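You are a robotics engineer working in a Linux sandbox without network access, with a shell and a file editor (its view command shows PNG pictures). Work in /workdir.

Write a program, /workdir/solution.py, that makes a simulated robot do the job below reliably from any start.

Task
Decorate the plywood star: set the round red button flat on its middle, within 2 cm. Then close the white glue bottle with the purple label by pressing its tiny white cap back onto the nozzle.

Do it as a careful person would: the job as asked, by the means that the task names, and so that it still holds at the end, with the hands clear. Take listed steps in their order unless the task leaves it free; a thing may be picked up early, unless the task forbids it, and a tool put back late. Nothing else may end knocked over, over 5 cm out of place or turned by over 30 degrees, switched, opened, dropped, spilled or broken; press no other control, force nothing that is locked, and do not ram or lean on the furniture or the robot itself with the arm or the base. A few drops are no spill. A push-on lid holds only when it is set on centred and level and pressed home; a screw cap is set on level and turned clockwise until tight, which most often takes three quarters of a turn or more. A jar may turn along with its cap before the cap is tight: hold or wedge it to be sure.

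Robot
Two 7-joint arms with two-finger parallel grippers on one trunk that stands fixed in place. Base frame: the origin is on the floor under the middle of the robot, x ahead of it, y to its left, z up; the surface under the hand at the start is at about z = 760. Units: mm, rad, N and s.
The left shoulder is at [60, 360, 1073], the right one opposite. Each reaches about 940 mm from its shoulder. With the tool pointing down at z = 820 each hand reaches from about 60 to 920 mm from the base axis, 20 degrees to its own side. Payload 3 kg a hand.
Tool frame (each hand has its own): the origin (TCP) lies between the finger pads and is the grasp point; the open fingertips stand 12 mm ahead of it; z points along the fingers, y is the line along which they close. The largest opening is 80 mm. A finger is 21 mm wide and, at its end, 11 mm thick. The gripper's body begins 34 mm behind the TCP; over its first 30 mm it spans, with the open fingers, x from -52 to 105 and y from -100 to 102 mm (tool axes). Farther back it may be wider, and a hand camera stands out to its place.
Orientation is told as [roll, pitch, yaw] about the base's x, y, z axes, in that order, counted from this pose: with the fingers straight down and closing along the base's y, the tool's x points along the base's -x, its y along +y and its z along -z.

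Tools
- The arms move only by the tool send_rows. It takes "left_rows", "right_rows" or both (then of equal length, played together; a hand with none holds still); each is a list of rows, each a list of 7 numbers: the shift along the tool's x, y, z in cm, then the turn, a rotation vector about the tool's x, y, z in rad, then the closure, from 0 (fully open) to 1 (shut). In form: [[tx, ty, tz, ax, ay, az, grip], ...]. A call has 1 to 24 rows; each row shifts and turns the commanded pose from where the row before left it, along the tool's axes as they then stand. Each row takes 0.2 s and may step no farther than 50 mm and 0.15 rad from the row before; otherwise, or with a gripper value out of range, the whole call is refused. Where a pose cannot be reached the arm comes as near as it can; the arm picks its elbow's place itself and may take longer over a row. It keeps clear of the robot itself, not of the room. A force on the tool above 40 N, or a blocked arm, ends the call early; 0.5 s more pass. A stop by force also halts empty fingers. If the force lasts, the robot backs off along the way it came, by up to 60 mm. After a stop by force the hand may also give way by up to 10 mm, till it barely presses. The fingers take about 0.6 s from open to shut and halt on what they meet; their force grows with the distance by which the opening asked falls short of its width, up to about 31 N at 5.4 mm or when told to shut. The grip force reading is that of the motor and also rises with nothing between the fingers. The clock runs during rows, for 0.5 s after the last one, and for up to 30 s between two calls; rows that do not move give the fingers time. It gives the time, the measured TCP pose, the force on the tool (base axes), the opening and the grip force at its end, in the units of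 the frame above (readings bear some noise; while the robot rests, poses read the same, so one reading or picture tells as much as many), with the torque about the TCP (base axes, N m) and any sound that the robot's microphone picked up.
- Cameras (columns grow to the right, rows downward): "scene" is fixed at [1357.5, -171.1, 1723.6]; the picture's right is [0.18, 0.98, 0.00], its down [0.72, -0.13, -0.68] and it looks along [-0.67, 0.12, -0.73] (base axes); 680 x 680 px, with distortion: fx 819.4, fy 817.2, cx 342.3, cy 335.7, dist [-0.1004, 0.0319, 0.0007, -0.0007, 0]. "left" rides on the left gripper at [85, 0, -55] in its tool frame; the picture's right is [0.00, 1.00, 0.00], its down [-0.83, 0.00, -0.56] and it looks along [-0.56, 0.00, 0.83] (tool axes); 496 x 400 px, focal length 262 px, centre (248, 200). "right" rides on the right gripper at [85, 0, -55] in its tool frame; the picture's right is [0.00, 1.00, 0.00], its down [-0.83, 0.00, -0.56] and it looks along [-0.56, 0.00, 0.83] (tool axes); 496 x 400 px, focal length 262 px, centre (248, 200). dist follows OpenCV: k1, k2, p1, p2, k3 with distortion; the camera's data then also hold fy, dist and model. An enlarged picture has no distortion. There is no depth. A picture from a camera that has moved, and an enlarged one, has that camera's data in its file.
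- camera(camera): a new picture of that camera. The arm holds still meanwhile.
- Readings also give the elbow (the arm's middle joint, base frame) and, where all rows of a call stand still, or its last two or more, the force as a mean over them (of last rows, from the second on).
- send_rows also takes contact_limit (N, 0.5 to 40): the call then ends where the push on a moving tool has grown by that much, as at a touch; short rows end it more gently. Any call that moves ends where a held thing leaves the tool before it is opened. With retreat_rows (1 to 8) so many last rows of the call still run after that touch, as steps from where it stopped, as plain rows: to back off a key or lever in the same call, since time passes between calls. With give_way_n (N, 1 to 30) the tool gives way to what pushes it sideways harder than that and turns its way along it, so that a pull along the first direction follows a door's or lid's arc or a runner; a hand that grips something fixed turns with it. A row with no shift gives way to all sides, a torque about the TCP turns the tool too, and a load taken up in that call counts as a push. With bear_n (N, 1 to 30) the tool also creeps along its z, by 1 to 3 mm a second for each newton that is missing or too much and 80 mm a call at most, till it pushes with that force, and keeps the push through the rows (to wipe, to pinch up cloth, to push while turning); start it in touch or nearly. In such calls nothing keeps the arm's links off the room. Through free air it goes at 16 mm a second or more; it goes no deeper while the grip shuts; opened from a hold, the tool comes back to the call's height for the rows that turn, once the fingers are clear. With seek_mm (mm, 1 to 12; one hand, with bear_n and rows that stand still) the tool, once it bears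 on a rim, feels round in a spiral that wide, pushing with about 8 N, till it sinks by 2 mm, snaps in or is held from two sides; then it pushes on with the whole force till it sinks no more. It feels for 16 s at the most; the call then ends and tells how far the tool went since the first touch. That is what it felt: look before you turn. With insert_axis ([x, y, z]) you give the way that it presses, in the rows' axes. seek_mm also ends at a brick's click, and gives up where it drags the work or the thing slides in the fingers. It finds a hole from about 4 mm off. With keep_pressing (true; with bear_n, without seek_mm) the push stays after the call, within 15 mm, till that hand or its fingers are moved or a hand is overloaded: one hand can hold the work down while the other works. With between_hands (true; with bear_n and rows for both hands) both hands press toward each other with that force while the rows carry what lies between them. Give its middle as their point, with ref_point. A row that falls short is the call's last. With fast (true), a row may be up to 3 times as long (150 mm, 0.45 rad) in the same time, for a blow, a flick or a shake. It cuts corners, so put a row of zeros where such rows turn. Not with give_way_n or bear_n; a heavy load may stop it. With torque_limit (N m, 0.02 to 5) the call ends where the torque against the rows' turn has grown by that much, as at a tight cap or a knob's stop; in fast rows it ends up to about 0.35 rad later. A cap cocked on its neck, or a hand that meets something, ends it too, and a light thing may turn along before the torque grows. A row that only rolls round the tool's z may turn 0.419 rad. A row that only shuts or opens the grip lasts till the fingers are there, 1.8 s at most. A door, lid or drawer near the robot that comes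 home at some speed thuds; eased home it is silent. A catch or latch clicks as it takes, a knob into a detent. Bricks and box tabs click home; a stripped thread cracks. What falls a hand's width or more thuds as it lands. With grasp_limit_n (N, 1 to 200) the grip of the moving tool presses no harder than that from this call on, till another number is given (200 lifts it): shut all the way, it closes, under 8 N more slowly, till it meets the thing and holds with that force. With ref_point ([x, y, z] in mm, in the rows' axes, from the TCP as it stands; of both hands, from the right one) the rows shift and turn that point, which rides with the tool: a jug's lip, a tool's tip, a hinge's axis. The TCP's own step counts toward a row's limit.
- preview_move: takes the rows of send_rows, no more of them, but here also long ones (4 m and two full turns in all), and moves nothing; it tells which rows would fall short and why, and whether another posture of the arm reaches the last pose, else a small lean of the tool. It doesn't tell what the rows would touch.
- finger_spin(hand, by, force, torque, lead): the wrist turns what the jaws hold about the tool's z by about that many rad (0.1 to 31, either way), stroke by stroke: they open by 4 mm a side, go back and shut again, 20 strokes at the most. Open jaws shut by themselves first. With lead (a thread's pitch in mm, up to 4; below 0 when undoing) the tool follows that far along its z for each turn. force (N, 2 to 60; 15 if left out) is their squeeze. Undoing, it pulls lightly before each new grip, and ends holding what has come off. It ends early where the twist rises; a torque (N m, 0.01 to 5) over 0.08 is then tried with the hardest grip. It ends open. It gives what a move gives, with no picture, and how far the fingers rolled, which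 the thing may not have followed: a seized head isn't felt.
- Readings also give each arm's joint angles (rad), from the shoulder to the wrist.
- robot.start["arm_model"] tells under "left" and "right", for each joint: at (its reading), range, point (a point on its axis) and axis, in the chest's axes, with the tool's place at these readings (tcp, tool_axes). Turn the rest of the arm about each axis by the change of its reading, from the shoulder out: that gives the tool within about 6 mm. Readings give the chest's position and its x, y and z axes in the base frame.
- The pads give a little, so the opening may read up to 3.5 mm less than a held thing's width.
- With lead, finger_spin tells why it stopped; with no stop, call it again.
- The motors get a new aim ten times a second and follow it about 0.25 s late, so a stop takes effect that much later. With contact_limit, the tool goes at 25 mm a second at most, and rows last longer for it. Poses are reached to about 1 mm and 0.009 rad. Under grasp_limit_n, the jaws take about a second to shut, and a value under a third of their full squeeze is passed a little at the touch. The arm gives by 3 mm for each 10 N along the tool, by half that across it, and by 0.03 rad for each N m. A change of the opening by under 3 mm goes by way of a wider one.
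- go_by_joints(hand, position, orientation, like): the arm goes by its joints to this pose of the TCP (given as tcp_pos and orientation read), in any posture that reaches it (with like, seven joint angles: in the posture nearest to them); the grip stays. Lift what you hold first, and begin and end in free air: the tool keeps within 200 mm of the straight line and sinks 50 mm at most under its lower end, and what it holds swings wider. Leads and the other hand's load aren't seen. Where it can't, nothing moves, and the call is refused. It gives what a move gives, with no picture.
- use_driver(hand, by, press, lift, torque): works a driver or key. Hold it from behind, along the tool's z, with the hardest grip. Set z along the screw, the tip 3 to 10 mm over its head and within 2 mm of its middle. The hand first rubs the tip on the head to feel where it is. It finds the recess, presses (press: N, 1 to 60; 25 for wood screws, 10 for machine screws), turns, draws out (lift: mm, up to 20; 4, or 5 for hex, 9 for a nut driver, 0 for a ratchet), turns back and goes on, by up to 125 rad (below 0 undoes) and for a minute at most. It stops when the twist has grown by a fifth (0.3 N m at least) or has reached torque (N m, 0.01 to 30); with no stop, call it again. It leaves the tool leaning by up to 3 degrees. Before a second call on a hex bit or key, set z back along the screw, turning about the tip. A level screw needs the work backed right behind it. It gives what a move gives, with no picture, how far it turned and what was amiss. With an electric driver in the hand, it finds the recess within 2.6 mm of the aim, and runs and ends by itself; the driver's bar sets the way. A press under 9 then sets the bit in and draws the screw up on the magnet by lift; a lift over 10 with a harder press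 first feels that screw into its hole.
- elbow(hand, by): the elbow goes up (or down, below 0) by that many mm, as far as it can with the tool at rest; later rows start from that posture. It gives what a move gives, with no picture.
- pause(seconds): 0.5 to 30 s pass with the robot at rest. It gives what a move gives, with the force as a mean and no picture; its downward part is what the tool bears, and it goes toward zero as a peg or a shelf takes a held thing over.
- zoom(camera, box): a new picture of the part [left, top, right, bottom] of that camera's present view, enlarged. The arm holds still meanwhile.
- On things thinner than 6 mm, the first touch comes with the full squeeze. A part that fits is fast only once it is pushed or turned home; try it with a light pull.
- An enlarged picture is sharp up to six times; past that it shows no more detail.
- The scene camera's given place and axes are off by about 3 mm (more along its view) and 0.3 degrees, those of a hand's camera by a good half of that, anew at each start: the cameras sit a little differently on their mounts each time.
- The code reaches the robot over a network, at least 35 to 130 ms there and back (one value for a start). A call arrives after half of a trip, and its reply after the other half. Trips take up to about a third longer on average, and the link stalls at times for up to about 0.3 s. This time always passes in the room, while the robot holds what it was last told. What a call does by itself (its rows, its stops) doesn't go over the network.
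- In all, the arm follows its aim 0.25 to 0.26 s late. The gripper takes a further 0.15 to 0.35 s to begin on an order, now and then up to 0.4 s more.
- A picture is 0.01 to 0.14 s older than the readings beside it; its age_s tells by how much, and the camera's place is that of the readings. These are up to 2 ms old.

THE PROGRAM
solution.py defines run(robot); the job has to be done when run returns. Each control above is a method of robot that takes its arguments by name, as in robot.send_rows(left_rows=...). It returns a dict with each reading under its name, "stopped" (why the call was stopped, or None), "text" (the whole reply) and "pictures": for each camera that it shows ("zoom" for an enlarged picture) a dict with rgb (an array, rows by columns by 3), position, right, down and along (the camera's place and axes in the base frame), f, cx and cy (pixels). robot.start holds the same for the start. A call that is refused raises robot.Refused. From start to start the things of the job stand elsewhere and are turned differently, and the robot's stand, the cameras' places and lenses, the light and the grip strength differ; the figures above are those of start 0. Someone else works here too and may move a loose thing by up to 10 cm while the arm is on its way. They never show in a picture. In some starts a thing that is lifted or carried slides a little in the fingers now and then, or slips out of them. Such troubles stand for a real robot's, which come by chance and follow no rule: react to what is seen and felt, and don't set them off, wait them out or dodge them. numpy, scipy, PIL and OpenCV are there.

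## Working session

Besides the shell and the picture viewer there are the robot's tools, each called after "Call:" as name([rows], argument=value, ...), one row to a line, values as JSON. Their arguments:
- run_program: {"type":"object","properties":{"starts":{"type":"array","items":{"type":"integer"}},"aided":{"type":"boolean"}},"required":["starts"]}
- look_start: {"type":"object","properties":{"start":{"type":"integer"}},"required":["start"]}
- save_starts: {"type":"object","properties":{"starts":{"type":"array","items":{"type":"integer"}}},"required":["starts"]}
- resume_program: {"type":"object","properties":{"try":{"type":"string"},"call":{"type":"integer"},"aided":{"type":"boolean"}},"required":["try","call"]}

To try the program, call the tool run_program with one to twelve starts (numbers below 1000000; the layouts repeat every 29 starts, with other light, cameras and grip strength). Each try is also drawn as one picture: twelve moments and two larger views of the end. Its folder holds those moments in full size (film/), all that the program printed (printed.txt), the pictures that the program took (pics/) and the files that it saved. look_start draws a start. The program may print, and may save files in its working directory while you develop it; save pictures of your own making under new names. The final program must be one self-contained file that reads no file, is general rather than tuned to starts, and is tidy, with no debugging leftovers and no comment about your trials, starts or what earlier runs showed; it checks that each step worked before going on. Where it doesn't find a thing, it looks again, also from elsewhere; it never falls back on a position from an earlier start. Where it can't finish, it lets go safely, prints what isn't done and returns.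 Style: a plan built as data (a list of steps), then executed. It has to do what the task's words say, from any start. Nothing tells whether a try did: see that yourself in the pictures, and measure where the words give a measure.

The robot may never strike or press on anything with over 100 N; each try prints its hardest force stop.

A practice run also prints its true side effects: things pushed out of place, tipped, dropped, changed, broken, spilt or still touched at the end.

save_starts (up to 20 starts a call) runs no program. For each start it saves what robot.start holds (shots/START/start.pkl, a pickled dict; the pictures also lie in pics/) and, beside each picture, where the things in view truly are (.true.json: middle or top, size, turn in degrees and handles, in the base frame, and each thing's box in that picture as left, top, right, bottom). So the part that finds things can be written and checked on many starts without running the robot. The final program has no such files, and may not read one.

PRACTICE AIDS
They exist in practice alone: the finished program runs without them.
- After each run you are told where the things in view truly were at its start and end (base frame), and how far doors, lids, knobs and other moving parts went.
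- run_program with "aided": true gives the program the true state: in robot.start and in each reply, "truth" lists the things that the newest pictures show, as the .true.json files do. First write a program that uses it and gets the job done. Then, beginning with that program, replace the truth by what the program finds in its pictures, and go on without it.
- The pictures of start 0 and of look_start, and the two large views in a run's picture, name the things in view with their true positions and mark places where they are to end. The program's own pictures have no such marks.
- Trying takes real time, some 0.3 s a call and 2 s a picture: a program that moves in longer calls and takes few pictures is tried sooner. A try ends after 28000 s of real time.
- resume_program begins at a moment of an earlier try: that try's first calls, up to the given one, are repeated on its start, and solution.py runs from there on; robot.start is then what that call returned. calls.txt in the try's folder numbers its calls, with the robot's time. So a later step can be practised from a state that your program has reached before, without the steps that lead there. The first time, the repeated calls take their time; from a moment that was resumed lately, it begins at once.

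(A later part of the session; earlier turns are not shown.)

```bash
cd /workdir; cat dev/job.py
```

```text
# ---------------------------------------------------------------- the job

SAFE_Z, LOW_Z, LOOK_Z, SCAN_Z = 930.0, 805.0, 1000.0, 1085.0
LOOKOUTS = ((560, 130), (700, 130), (400, 130), (560, 420), (700, 420))
BUTTON_HOLD = Hold("button", opening=36.0, least=17.0, most=25.0, gap=0.3)
COLLAR_HOLD = Hold("bottle", opening=48.0, least=17.0, most=24.0)
CAP_HOLD = Hold("cap", opening=22.0, least=6.0, most=12.5, gap=0.8)
BOTTLE_AXIS = np.array([(45, 17.2), (72, 17.2), (85, 13.0), (99, 10.6), (124, 4.5)])
BOTTLE_FOOT = np.array([radius * heading(a) for radius in (7, 14, 20, 25) for a in range(0, 360, 15)])
COLLAR_GRIP = 100.0
SIDE_TURN = ((30.0, 0.0), (65.0, -20.0), (105.0, -90.0))
SIDE_YAW, TURN_Z, WATCH_LEAN = SIDE_TURN[-1][0], 950.0, 30.0
TIPPING_LEANS = (15.0, -38.0)


def bottle_gap(foot, tcp, axes):
    return (hand_gaps(foot + BOTTLE_AXIS[:, :1] * UP, tcp, axes) - BOTTLE_AXIS[:, 1]).min()


def capping_place(foot):
    """The TCP of the sideways hand that holds the cap a little above the nozzle."""
    return foot + (BOTTLE_HEIGHT + 23) * UP + 7 * heading(SIDE_YAW)


def watching_place(foot):
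    """The TCP of the other hand when its camera looks at the nozzle from the opposite side."""
    sight = tool_frame(SIDE_YAW, WATCH_LEAN) @ (200 * SIGHT_IN_TOOL + CAMERA_IN_TOOL)
    return foot + (BOTTLE_HEIGHT + 8) * UP - sight


def count_near(places, point, distance):
    return sum(spread(place, point) < distance for place in places)


@dataclass
class Grasp:
    tcp: np.ndarray
    yaw: float
    lean: float
    for_capping: bool = False


@dataclass
class Snag:
    """A pinch that failed, and the height at which the fingertips came to rest."""
    place: np.ndarray
    yaw: float
    level: float


class Job:
    """The right hand sets the button; the left one handles bottle and cap while the right camera watches."""

    def __init__(self, robot):
        self.left, self.right = Arm(robot, "left", 1), Arm(robot, "right", -1)
        self.scene = Camera(robot, "scene")
        self.tall, self.scanned, self.snags, self.doubts, self.way_back = np.empty((0, 3)), [], [], [], []
        self.star = self.button = self.bottle = self.cap = self.grasp = self.ground = None
        self.star_found = self.button_set = self.cap_at_nozzle = self.capped = False
        for camera in (self.left.camera, self.right.camera, self.scene):
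            for name, finder in (("star", find_star), ("button", find_button), ("bottle", find_bottle)):
                match = finder(camera.first)
                if match:
                    setattr(self, name, match.place)

    # ------------------------------------------------------------ getting about

    def room(self, tcp, yaw, lean, with_bottle=True):
        """The hand's least distance from anything tall."""
        axes = tool_frame(yaw, lean)
        gap = hand_gaps(self.tall, tcp, axes).min(initial=100.0)
        return min(gap, bottle_gap(self.bottle, tcp, axes)) if with_bottle and self.bottle is not None else gap

    def rise(self, arm, z):
        """Straight up to at least this height; a hand that lies sideways is then turned upright."""
        z = max(z, TURN_Z) if arm.sideways else z
        if arm.aim[2] < z - 4:
            arm.move(at_height(arm.aim, z), step=20)
        if arm.sideways:
            self.retire(self.right)
            for yaw, lean in reversed(SIDE_TURN[:-1]):
                arm.move(arm.aim, yaw, lean)

    def retire(self, arm):
        if np.linalg.norm(arm.aim - arm.rest) > 15:
            self.rise(arm, SAFE_Z)
            arm.move(arm.rest, 0, 0)

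    def travel(self, arm, goal, yaw, lean, lowest=SAFE_Z):
        """With the other arm out of the way: up, across at a height that clears everything, and gently down."""
        self.retire(self.left if arm is self.right else self.right)
        if arm.sideways:
            self.rise(arm, TURN_Z)
        path = np.linspace([*arm.aim[:2], arm.yaw, arm.lean], [*goal[:2], yaw, lean], 24)
        height = max(lowest, goal[2])
        while height < LOOK_Z and min(self.room(at_height(p, height), p[2], p[3]) for p in path) < 25:
            height += 25
        self.rise(arm, height)
        arm.move(at_height(goal, height), yaw, lean)
        if height > goal[2] + 1 and arm.move(goal, step=5, touch=6):
            self.tall = np.vstack([self.tall, arm.position + 34 * UP])
            raise Setback("something is in the hand's way")

    def look_down(self, arm, point, z, yaw=None):
        """Hold the hand over the point, or as near to that as the arm reaches."""
        yaw = arm.bearing(point) if yaw is None else yaw
        tcp = at_height(point, z)
        while not arm.reaches(tcp, yaw, 0, spare=5):
            tcp = tcp - 5 * heading(arm.bearing(tcp))
        self.travel(arm, tcp, yaw, 0)

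    def clear_hands(self):
        self.retire(self.right)
        self.retire(self.left)

    # ------------------------------------------------------------ looking

    def sights(self, arm, near):
        if near is not None:
            self.look_down(arm, near - 40 * heading(arm.bearing(near)), LOOK_Z)
            yield arm.camera.picture()
        for looker in (arm, self.left if arm is self.right else self.right):
            self.clear_hands()
            yield self.scene.picture()
            for ahead, aside in LOOKOUTS:
                self.look_down(looker, np.array([ahead, aside * looker.side, 0.0]), SCAN_Z, 0.0)
                yield looker.camera.picture()

    def seek(self, finder, thing, arm, near):
        """Look for a thing where it was last, then from one place after another."""
        for view in self.sights(arm, near):
            match = finder(view)
            if match:
                return match.place
        raise Setback(f"the {thing} is nowhere to be seen")

    def scan(self, arm, point):
        """Learn from three pictures what stands tall around the point."""
        yaw = arm.bearing(point)
        distance = min(spread(point, arm.shoulder) - 55, 700)
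        lean = np.clip((spread(point, arm.shoulder) - 55 - distance) / 8, 0, 15)
        views = []
        for back, aside in ((50, 0), (0, -35), (0, 35)):
            tcp = arm.shoulder + (distance - back) * heading(yaw) + aside * heading(yaw + 90)
            self.travel(arm, at_height(tcp, SCAN_Z), yaw, lean)
            views.append(arm.camera.picture())
        self.tall = np.vstack([self.tall, tall_points(views)])
        self.scanned.append(point)
        bottle = find_bottle(views[-1])
        if bottle or self.bottle is not None:
            self.note_bottle(bottle.place if bottle else self.bottle)
        return views

    def scan_once(self, arm, point, within=70):
        if not count_near(self.scanned, point, within):
            self.scan(arm, point)

    # ------------------------------------------------------------ pinching small things

    def snags_at(self, place):
        return [snag for snag in self.snags if spread(snag.place, place) < 20]

    def level_at(self, place):
        """The table's height, or that of a raised surface which the fingers have met twice at this place."""
        levels = sorted(snag.level for snag in self.snags_at(place) if snag.level > TABLE_Z + 4)
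        return next((low for low, high in zip(levels, levels[1:]) if high - low < 2), TABLE_Z)

    def choose_grasp(self, arm, place, yaws, leans, opening=0.0, ground=None, with_bottle=True):
        """The reachable pose with most room for the hand and least under the fingers; None if none has room."""
        tips = lattice([(FINGER_WIDTH / 2 + 4) * AHEAD, (FINGER_THICKNESS / 2 + 4) * LEFT], 1.5)
        tips = np.vstack([tips + side * (opening + FINGER_THICKNESS) / 2 * LEFT for side in (1, -1)])
        options = []
        for yaw in yaws:
            cost = abs(yaw - arm.yaw) / 600
            cost += 3 * sum(abs((yaw - snag.yaw + 90) % 180 - 90) < 25 for snag in self.snags_at(place))
            if ground:
                cost += 12 * ground.clutter(place + Rotation.from_rotvec(yaw * UP, degrees=True).apply(tips)).mean()
            for lean in leans:
                tcp = pinch_pose(place, self.level_at(place), yaw, lean)
                room = self.room(tcp, yaw, lean, with_bottle)
                if room > 4 and arm.reaches(tcp, yaw, lean):
                    options.append((cost + abs(lean) / 15 + max(0, 35 - room) / 10, Grasp(tcp, yaw, lean)))
        return min(options, key=lambda option: option[0])[1] if options else None

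    def pinch(self, arm, place, yaw, hold):
        """From just above: rest the fingertips on the table around the thing, close them and lift it."""
        level = self.level_at(place)
        tcp = pinch_pose(place, level, yaw, arm.lean)
        arm.move(at_height(tcp, arm.aim[2]), yaw)
        arm.settle(at_height(tcp, arm.position[2]))
        early = arm.feel_down(tcp[2])
        if early > 5:
            self.snags.append(Snag(place, yaw, level + early))
            raise Setback(f"a finger came down on something beside the {hold.thing}")
        arm.ease_off(hold.gap)
        arm.grip(12)
        if not arm.has(hold):
            self.snags.append(Snag(place, yaw, level))
            arm.open(arm.width + 14)
            raise Setback(f"the fingers missed the {hold.thing}")
        arm.move(arm.aim + 18 * UP, step=8)
        arm.expect(hold)

    def set_down(self, arm, expected, hold):
        """Lower the held thing till it rests, let go of it and lift the hand off."""
        if arm.feel_down(expected) > 14:
            raise Setback(f"something is in the way of the {hold.thing}")
        arm.ease_off(hold.gap)
        arm.open(hold.opening)
        arm.move(arm.aim + 55 * UP, step=12)

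    # ------------------------------------------------------------ the button

    def find_the_star(self):
        self.star = self.seek(find_star, "star", self.right, self.star)
        self.scan_once(self.right, self.star)
        self.star_found = True

    def find_the_button(self):
        self.button = self.seek(find_button, "button", self.right, self.button)
        self.scan_once(self.right, self.button)

    def see_button(self, half):
        view = self.right.camera.close_up(self.button, half)
        match = find_button(view, self.level_at(self.button))
        if not match or spread(match.place, self.button) > half / 2.5:
            raise Setback("the button is not where it was")
        self.button = match.place
        return view

    def pick_button(self):
        arm = self.right
        arm.open(BUTTON_HOLD.opening)
        self.look_down(arm, self.button, SAFE_Z)
        ground = Ground([self.see_button(80)], self.button, 70)
        yaws = arm.yaws(self.button, 0, 10)
        self.grasp = self.choose_grasp(arm, self.button, yaws, (0, 12, -12, -22), BUTTON_HOLD.opening, ground)
        if not self.grasp:
            raise Setback("the hand cannot get at the button")
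        self.travel(arm, self.grasp.tcp + 55 * UP, self.grasp.yaw, self.grasp.lean)
        self.see_button(35)
        self.pinch(arm, self.button, self.grasp.yaw, BUTTON_HOLD)

    def set_button(self):
        arm = self.right
        spot = self.choose_grasp(arm, self.star, arm.yaws(self.star, 0, 10), (0, 6, -6, 12, -12, 18, -22, -32))
        if not spot:
            raise Setback("the hand cannot get at the star")
        self.travel(arm, spot.tcp + 55 * UP, spot.yaw, spot.lean, lowest=LOW_Z)
        arm.expect(BUTTON_HOLD)
        star = find_star(arm.camera.close_up(self.star, 70))
        if not star or spread(star.place, self.star) > 18:
            self.star_found = False
            raise Setback("the star is not where it was")
        self.star = self.button = star.place
        arm.move(at_height(self.star - 10 * arm.axes[:, 2], arm.aim[2]))
        self.set_down(arm, pinch_pose(self.star, self.star[2], spot.yaw, spot.lean)[2], BUTTON_HOLD)
        self.check_button(arm)

    def check_button(self, arm):
        view = arm.camera.close_up(self.star, 70)
        button, star = find_button(view, TABLE_Z + STAR_HEIGHT), find_star(view)
        self.button_set = bool(button and star and spread(button.place, star.place) < 12)
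        if not self.button_set:
            raise Setback("the button does not lie flat on the middle of the star")

    def return_button(self):
        self.travel(self.right, self.grasp.tcp + 30 * UP, self.grasp.yaw, self.grasp.lean)
        self.set_down(self.right, self.grasp.tcp[2], BUTTON_HOLD)

    # ------------------------------------------------------------ the bottle

    def note_bottle(self, foot):
        """The bottle is kept apart from the other tall things, since it moves."""
        self.bottle, self.tall = foot, self.tall[spread(self.tall, foot) > 35]

    def find_the_bottle(self):
        self.note_bottle(self.seek(find_bottle, "bottle", self.left, self.bottle))

    def see_bottle(self, yaw):
        """Bring the hand above the bottle and note where exactly it stands."""
        for _ in range(3):
            self.look_down(self.left, self.bottle, SAFE_Z, yaw)
            match = find_bottle(self.left.camera.close_up(self.bottle + 70 * UP, 75))
            if match and spread(match.place, self.bottle) < 25:
                return self.note_bottle(match.place)
            self.find_the_bottle()
        raise Setback("the bottle is not where it was")

    def track_clutter(self, goal):
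        """The most clutter that the bottle's foot would pass over on its way to the goal."""
        track = np.linspace(self.bottle, goal, 12)[1:, None] + 0.8 * BOTTLE_FOOT
        return (self.ground.clutter(track) * (spread(track, self.bottle) > 24)).mean(axis=1).max()

    def carry_bottle(self, goal, lift):
        """Carry it by the collar, just clear of the table. Whatever happens, it is set down and let go."""
        arm, collar = self.left, self.bottle + COLLAR_GRIP * UP
        arm.move(at_height(collar, SAFE_Z))
        if arm.move(collar, step=5, touch=5):
            raise Setback("the hand came down on the bottle")
        with suppress(Setback):
            arm.grip(25)
            arm.expect(COLLAR_HOLD)
            arm.move(arm.aim + lift * UP, step=2)
            arm.move(at_height(goal, arm.aim[2]), step=6)
        with suppress(Setback):
            arm.expect(COLLAR_HOLD)
            arm.feel_down(collar[2])
        self.bottle = at_height(arm.position, self.bottle[2])
        arm.open(COLLAR_HOLD.opening)
        self.rise(arm, SAFE_Z)

    def move_bottle(self, goal, lift):
        """The fingers close along the way, so that they keep the bottle upright should its foot drag."""
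        arm, yaw = self.left, self.left.yaw
        arm.open(COLLAR_HOLD.opening)
        for _ in range(8):
            if spread(self.bottle, goal) > 6:
                yaws = arm.yaws((self.bottle + goal) / 2, azimuth(goal - self.bottle) + 90, 180)
                yaw = min(yaws, key=lambda option: abs(option - arm.yaw))
            self.see_bottle(yaw)
            way = at_height(goal - self.bottle, 0)
< truncated lines 325-370 >
...be the cap: near the centre, wherever the table has changed, then all around."""
        yield from white_spots(overview, centre, 150)[:2]
        self.clear_hands()
        yield from changed_spots(self.scene.picture(), self.scene.first, centre, 450)[:6]
        yield from white_spots(self.overview(centre, 0), centre, 150)[:6]
        for middle in (centre + 200 * heading(a) for a in range(0, 360, 60)):
            if on_table(middle):
                yield from white_spots(self.overview(middle, 0), middle, 150)[:3]

    def see_cap(self, place):
        """Look closely at a speck, from a side where the bottle does not hide it."""
        arm = self.left
        self.scan_once(arm, place, within=220)
        wanted = azimuth(self.bottle - place) if spread(place, self.bottle) < 70 else arm.yaw
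        self.look_down(arm, place, SAFE_Z, max(arm.yaws(place, 0, 10), key=lambda yaw: heading(yaw) @ heading(wanted)))
        return find_cap(arm.camera.close_up(place, 30), place, self.level_at(place))

    def find_the_cap(self):
        centre, tried = at_height(self.cap.place if self.cap else self.bottle, TABLE_Z), []
        self.left.open(80)
        views = self.scan(self.left, (centre + self.bottle) / 2) + [self.overview(centre, -150)]
        for guess in self.cap_guesses(views[-1], centre):
            cap = None if count_near(tried, guess, 6) else self.see_cap(guess)
            tried.append(guess)
            if cap and count_near(self.doubts, cap.place, 8) < 3:
                if cap.axis @ at_height(cap.place - self.bottle, 0) < 0:
                    cap.axis = -cap.axis
                if spread(cap.place, centre) > 100:
                    views += self.scan(self.left, cap.place)
                self.cap, self.ground = cap, Ground(views, (cap.place + self.bottle) / 2, 280)
                return
        self.doubts.clear()
        raise Setback("the cap is nowhere to be seen")

    @property
    def cap_stands(self):
        return abs(self.cap.axis[2]) > 0.5

    def choose_cap_grasp(self):
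        """Across the lying cap with its closed end to the camera; failing that, any hold good enough to move it."""
        arm, cap = self.left, self.cap
        if not self.cap_stands and len(self.snags_at(cap.place)) < 2:
            yaws = arm.yaws(cap.place, azimuth(-cap.axis), 360)
            grasp = self.choose_grasp(arm, cap.place, yaws, (0,), with_bottle=False)
            if grasp:
                grasp.for_capping = True
                return grasp
        leans = TIPPING_LEANS if self.cap_stands else (0, 15, -15, -27, -38)
        for every in (15,) if self.cap_stands else (90, 15):
            yaws = arm.yaws(cap.place, azimuth(cap.axis), every)
            for with_bottle in (True, False):
                grasp = self.choose_grasp(arm, cap.place, yaws, leans, CAP_HOLD.opening, self.ground, with_bottle)
                if grasp:
                    return grasp
        raise Setback("the hand cannot get at the cap")

    def hover_over_cap(self):
        """Look at the cap from just above, in the chosen grasp; tells whether its open end faces the camera."""
        arm, grasp = self.left, self.grasp
        arm.open(CAP_HOLD.opening)
        self.travel(arm, grasp.tcp + 36 * UP, grasp.yaw, grasp.lean)
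        view = arm.camera.close_up(self.cap.place, 22)
        cap = find_cap(view, self.cap.place, self.level_at(self.cap.place), like=self.cap)
        if not cap:
            raise Setback("the cap does not lie as it did")
        self.cap = cap
        return grasp.for_capping and shows_bore(view, cap)

    def pick_cap(self):
        self.doubts.append(self.cap.place)
        if self.hover_over_cap():
            self.cap.axis = -self.cap.axis
            self.make_room()
            if self.hover_over_cap():
                raise Setback("both ends of the cap look open")
        yaw = self.grasp.yaw
        if self.grasp.for_capping:
            yaw += (azimuth(-self.cap.axis) - yaw + 180) % 360 - 180
        self.pinch(self.left, self.cap.place, yaw, CAP_HOLD)
        self.doubts.pop()
        if not self.grasp.for_capping:
            raise Setback("the cap has to be laid down and taken again")

    def lay_cap_down(self):
        """Lay the held cap on its side and turned a new way, on bare dark ground near where it was taken."""
        arm, taken, table = self.left, self.grasp, self.scene.first
        lean = sum(TIPPING_LEANS) - taken.lean if self.cap_stands else 0.0
        spots = level_grid(taken.tcp, 192, 12.0, TABLE_Z + 1).reshape(-1, 3)
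        costs = spread(spots, taken.tcp) / 150 + 20 * self.ground.clutter(spots[:, None] + 1.2 * BOTTLE_FOOT).mean(axis=1)
        costs += table.read(table.rgb, spots)[0].min(axis=1) / table.brightest + 9 * (spread(spots, self.star) < 80)
        for spot in spots[np.argsort(costs)]:
            yaws = [yaw for yaw in arm.yaws(spot, 0, 15) if 45 < abs(yaw - taken.yaw) < 100]
            free = arm.reaches(spot, 0, 0, spare=40) and not self.snags_at(spot)
            pose = free and self.choose_grasp(arm, spot, yaws, (lean,))
            if pose:
                self.cap_at_nozzle, self.cap.place = False, spot
                self.travel(arm, pose.tcp + 30 * UP, pose.yaw, pose.lean, lowest=LOW_Z)
                self.snags.append(Snag(spot, pose.yaw, TABLE_Z))
                self.set_down(arm, pose.tcp[2], CAP_HOLD)
                self.snags.pop()
                return
        raise Setback("there is no free place to lay the cap")

    # ------------------------------------------------------------ closing the bottle

    def watch_bottle(self):
        """Point the right camera at the nozzle, following the bottle if it has been moved."""
        if not self.left.sideways:
            self.retire(self.left)
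        self.right.open(80)
        for _ in range(3):
            self.right.move(watching_place(self.bottle), SIDE_YAW, WATCH_LEAN)
            match = find_bottle(self.right.camera.picture())
            if not match or not self.suits_capping(match.place) and spread(match.place, self.bottle) > 15:
                break
            moved = spread(match.place, self.bottle)
            self.note_bottle(match.place)
            if moved < 15:
                return
        raise Setback("the bottle is not where it was")

    def carry_cap(self):
        """Turn the hand sideways, so that the cap's mouth points down, and bring it over the nozzle."""
        arm = self.left
        try:
            arm.grip(25)
            self.rise(arm, TURN_Z)
            for yaw, lean in SIDE_TURN:
                arm.expect(CAP_HOLD)
                arm.move(at_height(self.bottle + 60 * heading(SIDE_YAW), TURN_Z), yaw, lean)
            arm.expect(CAP_HOLD)
            self.watch_bottle()
            self.cap_at_nozzle, arm.heard = True, ""
            arm.move(at_height(capping_place(self.bottle), TURN_Z))
            if arm.move(capping_place(self.bottle), step=5, touch=4):
                raise Setback("the hand came down on the bottle")
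            arm.expect(CAP_HOLD)
        finally:
            self.cap.place = arm.position

    def measure_cap(self, cameras):
        """The held cap and the bottle's foot, from pictures made to agree on where the nozzle is."""
        arm, views, foot = self.left, [], None
        arm.expect(CAP_HOLD)
        for camera in cameras:
            view = camera.close_up(self.bottle + (BOTTLE_HEIGHT + 7) * UP, 30 if camera.arm is self.right else 20)
            spans = [8 * heading(SIDE_YAW + 90), 8 * heading(SIDE_YAW)]
            nozzle = match_shape([view], NOZZLE, self.bottle, spans, 0.6)
            if nozzle.score < 0.25:
                raise Setback("the nozzle is not under the cap")
            foot = nozzle.place if foot is None else foot
            view.eye += foot - nozzle.place
            views.append(view)
        up, across, forward = arm.axes.T
        spans = [10 * up, 6 * across] + [11 * forward] * (len(views) > 1)
        cap = match_shape(views, CAP, arm.position + 5 * forward, spans, 1.0, up, across, 45)
        if cap.score < 0.3:
            raise Setback("the cap is not seen in the fingers")
        return cap, foot

    def aim_cap(self):
        """Make the cap upright and centre its mouth over the nozzle. Gives the TCP at which the two would meet."""
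        arm = self.left
        cap, foot = self.measure_cap([self.right.camera])
        across = heading(SIDE_YAW + 90)
        arm.settle(arm.position + across * ((foot - cap.place) @ across))
        for _ in range(5):
            cap, foot = self.measure_cap([self.left.camera, self.right.camera])
            tilt = math.degrees(math.asin(cap.axis @ heading(SIDE_YAW)))
            lean = float(np.clip(arm.lean + tilt, -96, -55))
            if abs(arm.lean + tilt - lean) > 14:
                raise Setback("the cap sits askew in the fingers")
            if abs(lean - arm.lean) > 7:
                arm.move(arm.aim + 3 * UP, lean=lean)
                continue
            miss = foot + BOTTLE_HEIGHT * UP - (cap.place - CAP_LENGTH / 2 * cap.axis)
            if spread(miss, 0) < 2.0:
                return arm.position + miss
            arm.settle(arm.position + miss + 16 * UP)
        raise Setback("the cap does not come to rest over the nozzle")

    @property
    def snapped(self):
        return "snap" in self.left.heard

    def push_down(self, home):
        """Press in short rows, harder each time, till the cap is heard to snap; then take the load off."""
        arm = self.left
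        for force in (10, 14, 18, 24):
            if not self.snapped:
                arm.move(at_height(arm.aim, home - 2 - 0.45 * force), step=0.5, touch=force)
        arm.ease_off(0.6)

    def press_cap(self):
        arm = self.left
        for _ in range(4):
            meeting = self.aim_cap()
            arm.settle(meeting + 2.5 * UP)
            if not arm.move(arm.aim - 7 * UP, step=0.6, touch=2):
                break
            arm.move(arm.aim + 16 * UP, step=4)
        else:
            raise Setback("the cap keeps landing on its rim")
        try:
            self.push_down(meeting[2] - (BOTTLE_HEIGHT + CAP_LENGTH / 2 - CAP_HOME))
        finally:
            arm.open(14)
            arm.open(30)
            arm.move(arm.aim + 45 * heading(SIDE_YAW), step=10)
            arm.move(at_height(arm.aim, TURN_Z))

    def press_from_above(self):
        """Press a cap that only sits on the nozzle with the tips of the shut fingers."""
        arm = self.left
        self.see_bottle(arm.bearing(self.bottle))
        home = self.bottle + (CAP_HOME + CAP_LENGTH / 2 + FINGER_LENGTH) * UP
        arm.grip(25)
        arm.settle(at_height(home, SAFE_Z))
        arm.heard = ""
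        arm.move(at_height(arm.aim, home[2] + 10), step=2, touch=3)
        self.push_down(home[2])

    def cap_height(self):
        self.watch_bottle()
        view = self.right.camera.close_up(self.bottle + 110 * UP, 30)
        return find_cap_on(view, self.bottle, leeway=0.2 if self.snapped else 0.0)

    def confirm_cap(self):
        """The cap must be seen low on the nozzle, and have snapped or withstood a firm press."""
        for presses in range(4):
            height = self.cap_height()
            if height is None:
                self.cap_at_nozzle = False
                raise Setback("the cap is not on the nozzle")
            if height < 1.5 and (self.snapped or presses > 1):
                self.capped = True
                return
            self.press_from_above()
        raise Setback("the cap does not go home")

    def look_over(self):
        self.look_down(self.left, self.star, SAFE_Z)
        self.star_found = False
        self.check_button(self.left)


# ---------------------------------------------------------------- the plan


@dataclass(frozen=True)
class Step:
    """After a setback the plan resumes at the step `back_to`; steps that are not `due` are passed over."""
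    name: str
    action: Callable
    due: Callable = lambda job: True
    back_to: str = ""
    tries: int = 4


def star_is_wanted(job):
    return not (job.button_set or job.star_found)


def button_is_wanted(job):
    return not (job.button_set or job.right.holds)


def holds_button(job):
    return job.right.holds


def cap_is_wanted(job):
    return not job.cap_at_nozzle


def holds_cap(job):
    return job.left.holds


def bottle_is_open(job):
    return not job.capped


BUTTON_ANEW, CAP_ANEW = "find the star", "lay down a badly held cap"
PLAN = [
    Step(BUTTON_ANEW, Job.find_the_star, star_is_wanted, BUTTON_ANEW),
    Step("find the button", Job.find_the_button, button_is_wanted, BUTTON_ANEW),
    Step("pick up the button", Job.pick_button, button_is_wanted, BUTTON_ANEW, tries=15),
    Step("set the button on the star", Job.set_button, holds_button, BUTTON_ANEW, tries=12),
    Step(CAP_ANEW, Job.lay_cap_down, holds_cap, CAP_ANEW, tries=8),
    Step("find the bottle", Job.find_the_bottle, back_to=CAP_ANEW),
    Step("find the cap", Job.find_the_cap, cap_is_wanted, CAP_ANEW),
    Step("make room beside the cap", Job.make_room, cap_is_wanted, CAP_ANEW, tries=6),
    Step("pick up the cap", Job.pick_cap, cap_is_wanted, CAP_ANEW, tries=20),
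    Step("bring the cap over the nozzle", Job.carry_cap, holds_cap, CAP_ANEW, tries=12),
    Step("press the cap on", Job.press_cap, holds_cap, CAP_ANEW, tries=10),
    Step("make sure that the cap is home", Job.confirm_cap, bottle_is_open, CAP_ANEW, tries=10),
    Step("put the bottle back", Job.return_bottle, back_to=CAP_ANEW),
    Step("look the work over", Job.look_over, back_to=BUTTON_ANEW),
    Step("take the hands clear", Job.clear_hands, back_to="take the hands clear"),
]
GIVING_UP = [
    Step("lay the button down", Job.return_button, holds_button),
    Step("lay the cap down", Job.lay_cap_down, holds_cap),
    Step("put the bottle back", Job.return_bottle),
    Step("take the hands clear", Job.clear_hands),
]


def attempt(step, job, robot):
    try:
        if step.due(job):
            step.action(job)
        return True
    except (Setback, robot.Refused) as trouble:
        print(f"Could not {step.name}: {trouble}.")
        job.left.take_stock()
        job.right.take_stock()
        return False


def run(robot):
    job, setbacks, index = Job(robot), Counter(), 0
    names = [step.name for step in PLAN]
    while index < len(PLAN):
        step = PLAN[index]
        if attempt(step, job, robot):
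            index += 1
            continue
        setbacks[step.name] += 1
        if setbacks[step.name] == step.tries:
            print(f"Giving up on the step: {step.name}.")
            for last_step in GIVING_UP:
                attempt(last_step, job, robot)
            break
        index = names.index(step.back_to)
    print("The button lies on the star." if job.button_set else "Not done: the button is not set on the star.")
    print("The glue bottle is closed." if job.capped else "Not done: the glue bottle is not closed.")
```

```bash
cd /workdir; sed -n 322,374p dev/job.py; cat dev/debug.py dev/lib.py
```

```text
                yaw = min(yaws, key=lambda option: abs(option - arm.yaw))
            self.see_bottle(yaw)
            way = at_height(goal - self.bottle, 0)
            if np.linalg.norm(way) < 6:
                return
            if abs(way @ heading(yaw)) < 12:
                self.carry_bottle(goal, lift)
        raise Setback("the bottle did not get to its place")

    def suits_capping(self, foot):
        return (self.left.reaches(at_height(foot, SAFE_Z), 0, 0)
                and self.right.reaches(watching_place(foot), SIDE_YAW, WATCH_LEAN, spare=5)
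                and self.room(capping_place(foot) - 30 * UP, *SIDE_TURN[-1], with_bottle=False) > 15)

    def make_room(self):
        """Choose how to take the cap, and move the bottle if it stands in the way of that."""
        self.grasp = self.choose_cap_grasp()
        hand = self.grasp.tcp, tool_frame(self.grasp.yaw, self.grasp.lean)
        if bottle_gap(self.bottle, *hand) > 8 and self.suits_capping(self.bottle):
            return
        options = []
        for spot in level_grid(self.bottle, 160, 8.0, self.bottle[2]).reshape(-1, 3):
            gap = bottle_gap(spot, *hand)
            passing = spread(np.linspace(self.bottle, spot, 30), self.cap.place).min()
            if gap > 17 and spread(spot, self.star) > 75 and passing > min(spread(self.bottle, self.cap.place) - 1, 32):
                cost = spread(spot, self.bottle) / 60 + max(0, 25 - gap) / 15
                cost += 25 * self.ground.clutter(spot + BOTTLE_FOOT).mean() + 8 * self.track_clutter(spot)
                options.append((cost, spot))
        for _, spot in sorted(options, key=lambda option: option[0]):
            if self.suits_capping(spot):
                lift = 4.0 if self.track_clutter(spot) < 0.15 else 12.0
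                self.way_back.append((self.bottle, lift))
                return self.move_bottle(spot, lift)
        raise Setback("there is no free place for the bottle")

    def return_bottle(self):
        while self.way_back:
            self.move_bottle(*self.way_back[-1])
            self.way_back.pop()

    # ------------------------------------------------------------ getting hold of the cap

    def overview(self, middle, turn):
        yaw = self.left.bearing(middle) + turn
        self.look_down(self.left, middle - 30 * heading(yaw), LOOK_Z, yaw)
        return self.left.camera.close_up(middle, 125)

    def cap_guesses(self, overview, centre):
        """Specks that may be the cap: near the centre, wherever the table has changed, then all around."""
        yield from white_spots(overview, centre, 150)[:2]
        self.clear_hands()
        yield from changed_spots(self.scene.picture(), self.scene.first, centre, 450)[:6]
        yield from white_spots(self.overview(centre, 0), centre, 150)[:6]


# ======== development only
import pickle, traceback, sys, time
LOG, TRUTH, STATE = [], {}, {"step": ""}
def tp(n): return np.array(TRUTH[n]["centre"], float) if n in TRUTH else np.full(3, np.nan)
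class Spy:
    def __init__(self, robot):
        self.r, self.start, self.Refused, self.last, self.calls = robot, robot.start, robot.Refused, robot.start, 0
        self.note(robot.start)
    def note(self, r):
        for t in r.get("truth", []): TRUTH[t["name"]] = t
    def shot(self, r, cam):
        self.note(r); self.calls += 1
        f = sys._getframe(3); who = f.f_code.co_name
        LOG.append(dict(step=STATE["step"], tag=who, cam=cam, pic=list(r["pictures"].values())[0], truth=dict(TRUTH), call=self.calls,
                        white=white_of(self.start["pictures"][cam]), pose={a.name: (a.position, a.axes, a.width) for a in (STATE["job"].left, STATE["job"].right)}))
        return r
    def camera(self, camera): return self.shot(self.r.camera(camera=camera), camera)
    def zoom(self, camera, box): return self.shot(self.r.zoom(camera=camera, box=box), camera)
    def send_rows(self, **k):
        self.last = self.r.send_rows(**k); self.calls += 1
        if self.last.get("heard"): say("heard", self.last["heard"])
        return self.last
NOTES = []
def say(*a):
    with np.printoptions(precision=1, suppress=True): NOTES.append(" ".join(f"{v:.2f}" if isinstance(v, float) else str(v) for v in a))
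def spy_on(cls, name, fmt):
    f = getattr(cls, name)
    def g(self, *a, **k):
        r = f(self, *a, **k); say("   ", name, *fmt(self, a, r)); return r
    setattr(cls, name, g)
spy_on(Job, "choose_cap_grasp", lambda j, a, r: (r.tcp, r.yaw, r.lean, r.for_capping))
spy_on(Job, "see_cap", lambda j, a, r: (a[0], r and (r.place.round(1), r.axis.round(2), round(float(r.score), 2)), "true", tp("glue cap")))
spy_on(Job, "hover_over_cap", lambda j, a, r: (r, j.cap.place, j.cap.score, "true", tp("glue cap")))
spy_on(Job, "see_button", lambda j, a, r: (j.button, "true", tp("button"), j.right.yaw, j.right.lean))
spy_on(Job, "see_bottle", lambda j, a, r: (j.bottle, "true", tp("glue bottle")))
spy_on(Job, "carry_bottle", lambda j, a, r: (a[0], j.bottle))
spy_on(Job, "measure_cap", lambda j, a, r: ("rel", r[0].place - r[1], "true", tp("glue cap") - at_height(tp("glue bottle"), 762), "tilt", math.degrees(math.asin(r[0].axis @ heading(105))), "score", r[0].score, "intool", j.left.axes.T @ (r[0].place - j.left.position)))
spy_on(Job, "cap_height", lambda j, a, r: (r, "true", tp("glue cap"), tp("glue bottle")))
spy_on(Job, "push_down", lambda j, a, r: (j.snapped, j.left.position, a[0]))
spy_on(Arm, "feel_down", lambda m, a, r: (r, m.yaw, m.lean, m.reply[m.name + "_ft_force"]))
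spy_on(Arm, "ease_off", lambda m, a, r: (m.position, m.reply[m.name + "_ft_force"]))
spy_on(Arm, "grip", lambda m, a, r: (m.width,))
_follow = Arm._follow
def follow(self, goal, posture, step, options):
    r = _follow(self, goal, posture, step, options)
    if r and (TOUCHED not in r or options["contact_limit"] > 6): say("      stop", r[:70], goal, self.position, self.reply[self.name + "_ft_force"], self.width)
    elif not r and np.linalg.norm(self.position - goal) > 3.5: say("      drift", self.position - goal)
    return r
Arm._follow = follow
def wrap(step):
    def action(job):
        STATE["job"], STATE["step"] = job, step.name
        say(f"{step.name} [call {job.left.robot.calls}, t={job.left.robot.last['clock']}]")
        try: (HOOKS.get(step.name) or (lambda job, act: act(job)))(job, step.action)
        except Setback as e: say("  SETBACK", e); raise
    return Step(step.name, action, step.due, step.back_to, step.tries)
HOOKS = {}
PLAN = [wrap(s) for s in PLAN]
real_run = run
def run(robot):
    try: real_run(Spy(robot))
    except Exception: print(traceback.format_exc()[-700:])
    finally:
        pickle.dump(LOG, open("log.pkl", "wb")); open("notes.txt", "w").write("\n".join(NOTES) + "\n")
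import sys; sys.path.insert(0,'/workdir/dev')
from data import *
import time
exec(''.join(open(f'/workdir/dev/{n}.py').read() for n in ('head','view','find') if __import__('os').path.exists(f'/workdir/dev/{n}.py')))
def draw(im,view,shape,m,col=(0,255,0)):
    p,_=shape.outline(m.place,m.axis,view.eye)
    for u in view.pixel(p): cv2.circle(im,(int(round(u[0]*4)),int(round(u[1]*4))),4,col,-1,cv2.LINE_AA,2)
def tp(e,n): return np.array(e['truth'][n]['centre'],float)
X,Y=np.eye(3)[:2]
_load=load
def load(pats):
    L=_load(pats); W={}
    for e in L:
        if 'white' not in e:
            k=(e['run'],e['cam'])
            if k not in W: W[k]=white_of(pickle.load(open('/workdir/shots/%s/start.pkl'%e['run'].split('start')[1],'rb'))['pictures'][e['cam']])
            e['white']=W[k]; e['call']=0; e['step']=''
    return L
def V(e): return View(e['pic'],e['white'],e['cam']!='scene')
```

```bash
cd /workdir; cat dev/find.py
```

```text
# ---------------------------------------------------------------- finding the things

AHEAD, LEFT = heading(0), heading(90)
BUTTON_RADIUS, BUTTON_HEIGHT = 10.8, 4.0
STAR_TIP, STAR_NOTCH, STAR_HEIGHT = 50.0, 27.5, 4.0


def on_table(points):
    return (points[..., 0] > 200) & (points[..., 0] < 1100) & (np.abs(points[..., 1]) < 800)


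def match_patch(view, tint, floor, z, pairs, turns, pitch):
    """Where a flat figure of this tint lies: pairs of points just inside and outside its edge must differ."""
    tint = cv2.GaussianBlur(tint, (0, 0), 0.8)
    rows, columns = np.nonzero(ndimage.binary_fill_holes(tint > floor))
    centres = view.on_level(np.c_[columns, rows], z)
    centres = np.unique(np.rint(centres[on_table(centres)] / pitch), axis=0) * pitch
    if not len(centres):
        return None
    centres[:, 2] = z

    def contrast(places, turn):
        values, shown = view.read(tint, places[:, None, None] + Rotation.from_rotvec(UP * turn, degrees=True)
                                  .apply(pairs.reshape(-1, 3)).reshape(pairs.shape))
        steps = np.clip((values[..., 0] - 1.5 * values[..., 1].clip(0)) / floor, 0, 1) * shown.all(axis=-1)
        return steps.mean(axis=1)

    scores = np.array([contrast(centres, turn) for turn in turns])
    turn, place = np.unravel_index(scores.argmax(), scores.shape)
    places = centres[place] + lattice([6 * AHEAD, 6 * LEFT], 0.75)
    scores = contrast(places, turns[turn])
    return Match(places[scores > scores.max() - 0.03].mean(axis=0), heading(turns[turn]), scores.max())


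def find_button(view, level=TABLE_Z):
    redness = np.minimum(view.tint(1, -1, 0), view.tint(1, 0, -1)) - np.abs(view.tint(0, 1, -1))
    pairs = np.array([[heading(a) * 8.5, heading(a) * 15.0] for a in range(0, 360, 15)])
    match = match_patch(view, redness, 0.12, level + BUTTON_HEIGHT / 2, pairs, [0.0], 2.0)
    return match if match and match.score > 0.9 else None


def find_star(view):
    tan = np.minimum(view.tint(1, 0, -1), 2.5 * view.tint(0, 1, -1))
    corners = np.array([heading(36 * k) * (STAR_NOTCH if k % 2 else STAR_TIP) for k in range(11)])
    sides = np.diff(corners, axis=0)
    outward = unit(np.cross(sides, UP))
    pairs = np.vstack([np.stack([corners[:-1] + share * sides + gap * outward for gap in (-3.5, 3.5)], axis=1)
                       for share in (0.25, 0.5, 0.75)])
    match = match_patch(view, tan, 0.035, TABLE_Z + STAR_HEIGHT, pairs, np.arange(0, 72, 6.0), 3.0)
    return match if match and match.score > 0.82 else None


def find_bottle(view):
    """The foot of the upright bottle, looked for behind the purplest spots."""
    scale = view.pixels_per_mm(view.on_level(view.size / 2, TABLE_Z))
    purple = cv2.GaussianBlur(np.minimum(view.tint(0, -1, 1), 3 * view.tint(1, -1, 0)), (0, 0), max(1.5, 2.5 * scale))
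    rows, columns = np.nonzero((purple == ndimage.maximum_filter(purple, round(40 * scale))) & (purple > 0.035))
    labels = view.on_level(np.c_[columns, rows], TABLE_Z + 27)[np.argsort(-purple[rows, columns])]
    for label in labels[on_table(labels)][:3]:
        foot = at_height(label + 12 * unit(at_height(label - view.eye, 0)), TABLE_Z + 1)
        match = match_shape([view], BOTTLE, foot, [30 * AHEAD, 30 * LEFT], 2.0, finest=1.0)
        if match.score > 0.38:
            return match
    return None


def best_spots(grid, score, least):
    peaks = (score == ndimage.maximum_filter(score, 11)) & (score > least)
    return grid[peaks][np.argsort(-score[peaks])]


def around(image, distance):
    """The image shifted by this many cells in twelve directions."""
    return np.array([np.roll(image, np.rint(distance * heading(a)[:2]).astype(int), (0, 1)) for a in range(0, 360, 30)])


def white_spots(view, centre, half):
    """White specks of the cap's size that have a darker rim all round, the clearest first."""
    grid = level_grid(centre, half, 1.0, TABLE_Z + 6)
    rgb, shown = view.flatten(grid)
    light = np.log(rgb.min(axis=2) + 15)
    core = cv2.GaussianBlur(cv2.morphologyEx(light, cv2.MORPH_OPEN, np.ones((3, 3))), (0, 0), 1.5)
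    steps = core - np.minimum(around(light, 5.5), around(light, 7))
    score = (steps / 0.15).clip(-1, 1).mean(axis=0) + 0.3 * np.sort(steps, axis=0)[2].clip(0, 1)
    return best_spots(grid, score * shown * view.is_white(cv2.GaussianBlur(rgb, (0, 0), 1.5)), 0.7)


def changed_spots(view, earlier, centre, half):
    """Lone specks that differ between two pictures of the fixed camera, the clearest and nearest first."""
    grid = level_grid(centre, half, 2.0, TABLE_Z + 5)
    (now, shown), (before, _) = view.flatten(grid), earlier.flatten(grid)
    change = np.uint8((128 + 256 * np.log((now + 25) / (before + 25))).clip(0, 255))
    change = ((np.float32(change) - cv2.medianBlur(change, 31)) / 256).clip(-0.15, 0.15)
    change = cv2.GaussianBlur(np.abs(cv2.GaussianBlur(change, (0, 0), 1.0)).max(axis=2), (0, 0), 1.5)
    lone = change - np.maximum(around(change, 7), around(change, 10)).max(axis=0)
    return best_spots(grid, lone * shown * on_table(grid) / (1 + spread(grid, centre) / 200), 0.006)


def stands_out(view, cap):
    """Whether what fills this outline is white, and brighter than what lies just outside it."""
    outline = CAP.outline(cap.place, cap.axis, view.eye)[0] - cap.place
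    inside, outside = (view.read(view.rgb, cap.place + scale * outline)[0] for scale in (0.5, 1.15))
    step = np.log((inside.min(axis=1) + 15) / (outside.min(axis=1) + 15)).clip(-0.3, 0.3).mean()
    return step > 0.03 and view.is_white(inside.mean(axis=0))


def find_cap(view, place, level, like=None):
    """The cap near this place: lying any way round or standing, or else much like an earlier match."""
    view = view.without_lines(1.6 * view.pixels_per_mm(place))
    plain = view.repainted(np.maximum(view.rgb, np.float32(0.4 * view.brightest)))
    spans, step = ([4 * AHEAD, 4 * LEFT], 0.5) if like else ([16 * AHEAD, 16 * LEFT], 1.0)
    matches = []
    for axis in [like.axis] if like else [UP, *map(heading, range(0, 180, 45))]:
        upright = abs(axis[2]) > 0.5
        middle = at_height(place, level + 1 + (CAP_LENGTH / 2 if upright else CAP_RADIUS))
        match = match_shape([plain], CAP, middle, spans, step, axis, UP, 0 if upright else 15)
        match.score -= 0.1 * upright
        if match.score > 0.36 and (like or stands_out(view, match)):
            matches.append(match)
    return max(matches, key=lambda match: match.score, default=None)


def shows_bore(view, cap):
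    """Whether the end that the cap's axis points to is the open one."""
    return agreement(view, CAP_MOUTH, cap.place, cap.axis, lattice([0.4 * AHEAD, 0.4 * LEFT], 0.2), 0.2).max() > 0.58


def find_cap_on(view, foot, leeway):
    """How far the cap on the nozzle stands above its home; None if the bare nozzle fits better by the leeway."""
    across, along = unit(np.cross(view.axes[2], UP)), unit(at_height(view.axes[2], 0))
    neck = match_shape([view], NECK, foot, [8 * across, 8 * along], 0.6)
    if neck.score < 0.25:
        raise Setback("the bottle's neck is not in sight")
    cap = match_shape([view], CAP, neck.place + (CAP_HOME + 2) * UP, [1.5 * across, 5 * UP], 0.5)
    tip = match_shape([view], TIP, neck.place, [1.0 * across, 1.0 * UP], 0.5)
    return cap.place[2] - neck.place[2] - CAP_HOME if cap.score + leeway > tip.score else None


# ---------------------------------------------------------------- what else is on the table

LOW_THINGS = TABLE_Z + 28


def tall_points(views):
    """Edge points that stand well above the table, from pictures taken a little apart."""
    levels = TABLE_Z + np.arange(-8.0, 200.0, 4.0)
    size = tuple(views[0].size)
    corners = np.float32([[0, 0], [size[0], 0], [size[0], size[1] / 2], [0, size[1] / 2]])
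    pixels = np.stack(np.meshgrid(np.arange(size[0]), np.arange(size[1])), axis=-1)
    details = []
    for view in views:
        light = cv2.GaussianBlur(np.log(view.rgb.mean(axis=2) + 25), (0, 0), 0.8)
        details.append(light - cv2.GaussianBlur(light, (0, 0), 4))
    points = []
    for view, detail in zip(views, details):
        chosen = view.edges & view.clear_of_hand(view.on_level(pixels, TABLE_Z))
        costs = np.zeros((len(levels), chosen.sum()))
        for other, other_detail in zip(views, details):
            for k, z in enumerate(levels if other is not view else ()):
                warp = cv2.getPerspectiveTransform(corners, np.float32(other.pixel(view.on_level(corners, z))))
                moved = cv2.warpPerspective(other_detail, warp, size, flags=cv2.INTER_LINEAR | cv2.WARP_INVERSE_MAP)
                misfit, energy = (cv2.blur(a, (9, 9))[chosen] for a in ((moved - detail) ** 2, moved ** 2 + detail ** 2))
                costs[k] += misfit / (energy + 5e-5) / (len(views) - 1)
        least, heights = costs.min(axis=0), levels[costs.argmin(axis=0)]
        rival = np.where(np.abs(levels[:, None] - heights) > 18, costs, 1.0).min(axis=0)
        sure = (least < 0.25) & (rival > 1.5 * least + 0.05) & (heights > LOW_THINGS)
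        points.append(view.on_level(pixels[chosen][sure], heights[sure]))
    cells, counts = np.unique(np.rint(np.vstack(points) / 8) * 8, axis=0, return_counts=True)
    cells = cells[(counts >= 5) & on_table(cells)]
    return cells[(np.linalg.norm(cells[:, None] - cells, axis=2) < 20).sum(axis=1) >= 3]


class Ground:
    """How much each spot looks like a thing (1) rather than bare mat, paper or table top (0)."""

    def __init__(self, views, centre, half):
        grid = level_grid(centre, half, 1.0, TABLE_Z + 3)
        self.corner, self.map = grid[0, 0], np.ones(grid.shape[:2])
        for view in views:
            view = view.without_lines(2.0 * view.pixels_per_mm(centre))
            rgb, shown = view.read(np.uint8(view.rgb.clip(0, 255)), grid)
            fine, broad = (cv2.medianBlur(rgb, size) + 25.0 for size in (5, 41))
            contrast = np.abs(np.log(fine / broad)).max(axis=2) / 0.35
            colour = (np.ptp(fine, axis=2) / fine.sum(axis=2) - 0.05) / 0.03
            rims = view.read(ndimage.distance_transform_edt(~view.edges), grid)[0] < 2 * view.pixels_per_mm(centre)
            rims &= broad.mean(axis=2) > 0.6 * np.percentile(broad, 95)
            things = np.maximum(np.maximum(contrast, colour).clip(0, 1) ** 2, 0.4 * rims)
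            self.map = np.minimum(self.map, np.where(shown & view.clear_of_hand(grid), things, 1.0))

    def clutter(self, points):
        cells = np.moveaxis((points - self.corner)[..., :2], -1, 0)
        return ndimage.map_coordinates(self.map, cells, order=0, cval=1.0)
```

```bash
cd /workdir; cut -c1-220 runs/019_start4/notes.txt; echo; cat runs/019_start4/printed.txt
```

```text
find the star [call 0, t=0.0]
      drift [ 3.  -1.8  1.2]
find the button [call 10, t=12.2]
pick up the button [call 21, t=24.6]
      drift [1.9 0.5 4. ]
    see_button [ 650.1 -143.9  763. ] true [ 653. -143.  762.] 19.75 0.00
    see_button [ 648.9 -144.2  763. ] true [ 653. -143.  762.] 20.00 0.00
    feel_down -1.00 20.00 0.00 [-0.3, -0.2, 0.2]
    ease_off [ 649.8 -145.   772. ] [0.3, 0.3, -0.1]
    grip 20.80
set the button on the star [call 35, t=49.2]
      stop stopped in row 1 (right hand): the held thing left the tool; the comma [680.1 -33.9 770. ] [680.1 -32.9 783.4] [-0.1, -0.8, 0.0] 1.40
  SETBACK stopped in row 1 (right hand): the held thing left the tool; the commanded pose is now the measured one
find the button [call 44, t=59.7]
pick up the button [call 49, t=66.5]
    see_button [681.2 -31.8 763. ] true [683. -32. 767.] 27.25 0.00
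    see_button [684.3 -32.  763. ] true [683. -32. 767.] -20.00 0.00
      drift [-1.3 -0.2 -3.6]
      drift [-1.  -0.7 -3.5]
      drift [-1.5 -0.2 -3.9]
      drift [-1.7 -0.  -3.8]
      drift [-1.7 -0.6 -3.3]
      drift [-1.5 -0.1 -3.3]
      drift [-2.  -1.1 -2.8]
    feel_down 4.10 -20.00 0.00 [-0.1, 0.4, 1.7]
    ease_off [684.1 -32.6 777.1] [-0.6, -0.3, -0.9]
    grip 20.90
set the button on the star [call 66, t=91.6]
      stop stopped in row 2 (right hand): the held thing left the tool; the comma [686.  -31.5 828. ] [684.3 -29.3 826.7] [0.0, -0.2, -1.0] 0.00
  SETBACK stopped in row 2 (right hand): the held thing left the tool; the commanded pose is now the measured one
find the button [call 69, t=95.2]
pick up the button [call 74, t=102.6]
    see_button [682.8 -29.9 763. ] true [684. -31. 767.] 27.29 0.00
      drift [ 2.4 -2.6 -1.8]
    see_button [684.5 -31.2 763. ] true [684. -31. 767.] -20.00 0.00
      drift [ 2.3 -2.4 -1.6]
      drift [ 2.  -2.9 -2. ]
      drift [ 1.6 -2.6 -1.8]
      drift [ 1.4 -3.1 -1.8]
      drift [ 1.3 -3.3 -1.8]
    feel_down 4.00 -20.00 0.00 [0.0, 0.6, -0.2]
    ease_off [684.1 -31.  777. ] [0.2, -0.4, -0.1]
    grip 20.70
set the button on the star [call 91, t=127.7]
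      drift [ 1.2 -3.2  1.1]
    feel_down 0.00 -20.00 0.00 [-0.4, -0.8, 0.0]
    ease_off [681.1 -34.6 778.1] [-0.5, 0.1, -0.8]
      drift [ 1.6 -2.5  2.4]
find the bottle [call 102, t=140.5]
find the cap [call 106, t=148.1]
    see_cap [742.8 135.8 767. ] (array([741.8, 135.8, 766.2]), array([0.9, 0.3, 0. ]), 0.71) true [742. 136. 766.]
make room beside the cap [call 118, t=162.5]
    choose_cap_grasp [741.8 135.8 773. ] -161.25 0 True
    see_bottle [718.4 128.7 762. ] true [719. 129. 823.]
    grip 20.10
    feel_down -0.90 -90.00 0.00 [0.1, 0.5, 0.5]
      drift [-0.6  1.4 -3.6]
    carry_bottle [630.8 128.9 762. ] [631.3 129.7 762. ]
    see_bottle [631.6 128.  762. ] true [631. 129. 823.]
pick up the cap [call 131, t=184.9]
    hover_over_cap False [742.5 136.1 766.2] 0.61 true [742. 136. 766.]
    feel_down 1.20 -161.25 0.00 [0.1, 0.7, 0.6]
    ease_off [742.8 136.9 775.2] [1.3, -0.7, 0.1]
    grip 8.30
bring the cap over the nozzle [call 148, t=210.3]
    grip 8.30
heard thud
      stop stopped in row 17 (left hand): the held thing left the tool; the comma [616.  185.9 950. ] [673.5 163.1 949.4] [0.5, -0.3, 0.9] 0.00
  SETBACK stopped in row 17 (left hand): the held thing left the tool; the commanded pose is now the measured one
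find the bottle [call 153, t=218.5]
find the cap [call 156, t=221.4]
    see_cap [796.5  73.1 767. ] None true [844. 135. 765.]
    see_cap [556.5 260.1 767. ] None true [844. 135. 765.]
    see_cap [857.5 137.1 766. ] (array([842.5, 134.6, 766.2]), array([1. , 0.2, 0. ]), 0.46) true [844. 135. 765.]
      stop the arm fell short [ 818.7  146.9 1085. ] [ 818.3  146.3 1029.3] [-0.1, 0.3, 0.6] 79.90
      stop the arm fell short [ 818.7  146.9 1085. ] [ 818.5  146.5 1032.3] [0.3, 0.0, -0.4] 79.90
      stop the arm fell short [ 818.7  146.9 1085. ] [ 815.8  146.1 1040.2] [-0.2, -0.4, 0.6] 79.90
  SETBACK the arm fell short
find the bottle [call 180, t=255.0]
      drift [-1.4  3.3  1.6]
find the cap [call 182, t=257.5]
      drift [ 0.4  4.5 -1.6]
    see_cap [795.5  72.1 767. ] None true [844. 135. 765.]
    see_cap [556.5 260.1 767. ] None true [844. 135. 765.]
      drift [-4.1  1.7  1.1]
    see_cap [857.5 137.1 766. ] (array([842.8, 134.8, 766.2]), array([1. , 0.1, 0. ]), 0.47) true [844. 135. 765.]
      stop the arm fell short [ 816.9  148.7 1085. ] [ 817.8  148.5 1033.2] [-1.0, -0.3, 0.0] 79.90
      stop the arm fell short [ 816.9  148.7 1085. ] [ 815.7  148.1 1042.8] [0.1, -0.4, 0.7] 79.90
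      stop the arm fell short [ 816.9  148.7 1085. ] [ 814.6  149.1 1048.1] [-0.3, 0.1, 0.1] 79.90
  SETBACK the arm fell short
find the bottle [call 206, t=292.3]
find the cap [call 208, t=294.6]
    see_cap [795.5  73.1 767. ] None true [844. 135. 765.]
    see_cap [777.5 101.1 767. ] None true [844. 135. 765.]
      drift [ 4.1  1.3 -1.8]
    see_cap [857.5 137.1 766. ] (array([842.2, 134.8, 766.2]), array([1. , 0.2, 0. ]), 0.49) true [844. 135. 765.]
      stop the arm fell short [ 821.   148.5 1085. ] [ 819.7  146.7 1015.3] [-0.6, 0.2, -0.3] 79.90
      stop the arm fell short [ 821.   148.5 1085. ] [ 819.2  146.7 1024.3] [0.4, 0.6, 0.6] 79.90
      stop the arm fell short [ 821.   148.5 1085. ] [ 818.8  148.2 1033.1] [1.1, 0.4, 0.1] 79.90
  SETBACK the arm fell short
find the bottle [call 232, t=327.1]
find the cap [call 234, t=330.2]
      drift [-1.5 -3.2  0.5]
    see_cap [795.5  73.1 767. ] None true [844. 135. 765.]
    see_cap [556.5 260.1 767. ] None true [844. 135. 765.]
      drift [-0.9  1.6 -4.2]
    see_cap [857.5 137.1 766. ] (array([842. , 134.8, 766.2]), array([1. , 0.1, 0. ]), 0.49) true [844. 135. 765.]
      stop the arm fell short [ 818.5  148.7 1085. ] [ 819.3  150.1 1029.3] [-0.5, 0.6, 0.2] 79.90
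      stop the arm fell short [ 818.5  148.7 1085. ] [ 817.6  150.3 1037.7] [-0.8, -0.6, 0.3] 79.90
      stop the arm fell short [ 818.5  148.7 1085. ] [ 815.9  151.6 1044.4] [0.3, -0.7, 1.1] 79.90
  SETBACK the arm fell short
    see_bottle [632.  128.3 762. ] true [631. 129. 823.]
    grip 20.10
    feel_down 3.80 -89.93 0.00 [0.4, -0.3, 0.2]
    carry_bottle [718.8 128.9 762. ] [720.2 128.7 762. ]
    see_bottle [714.6 127.8 762. ] true [715. 128. 823.]

Could not set the button on the star: stopped in row 1 (right hand): the held thing left the tool; the commanded pose is now the measured one.
Could not set the button on the star: stopped in row 2 (right hand): the held thing left the tool; the commanded pose is now the measured one.
Could not bring the cap over the nozzle: stopped in row 17 (left hand): the held thing left the tool; the commanded pose is now the measured one.
Could not find the cap: the arm fell short.
Could not find the cap: the arm fell short.
Could not find the cap: the arm fell short.
Could not find the cap: the arm fell short.
Giving up on the step: find the cap.
The button lies on the star.
Not done: the glue bottle is not closed.
```

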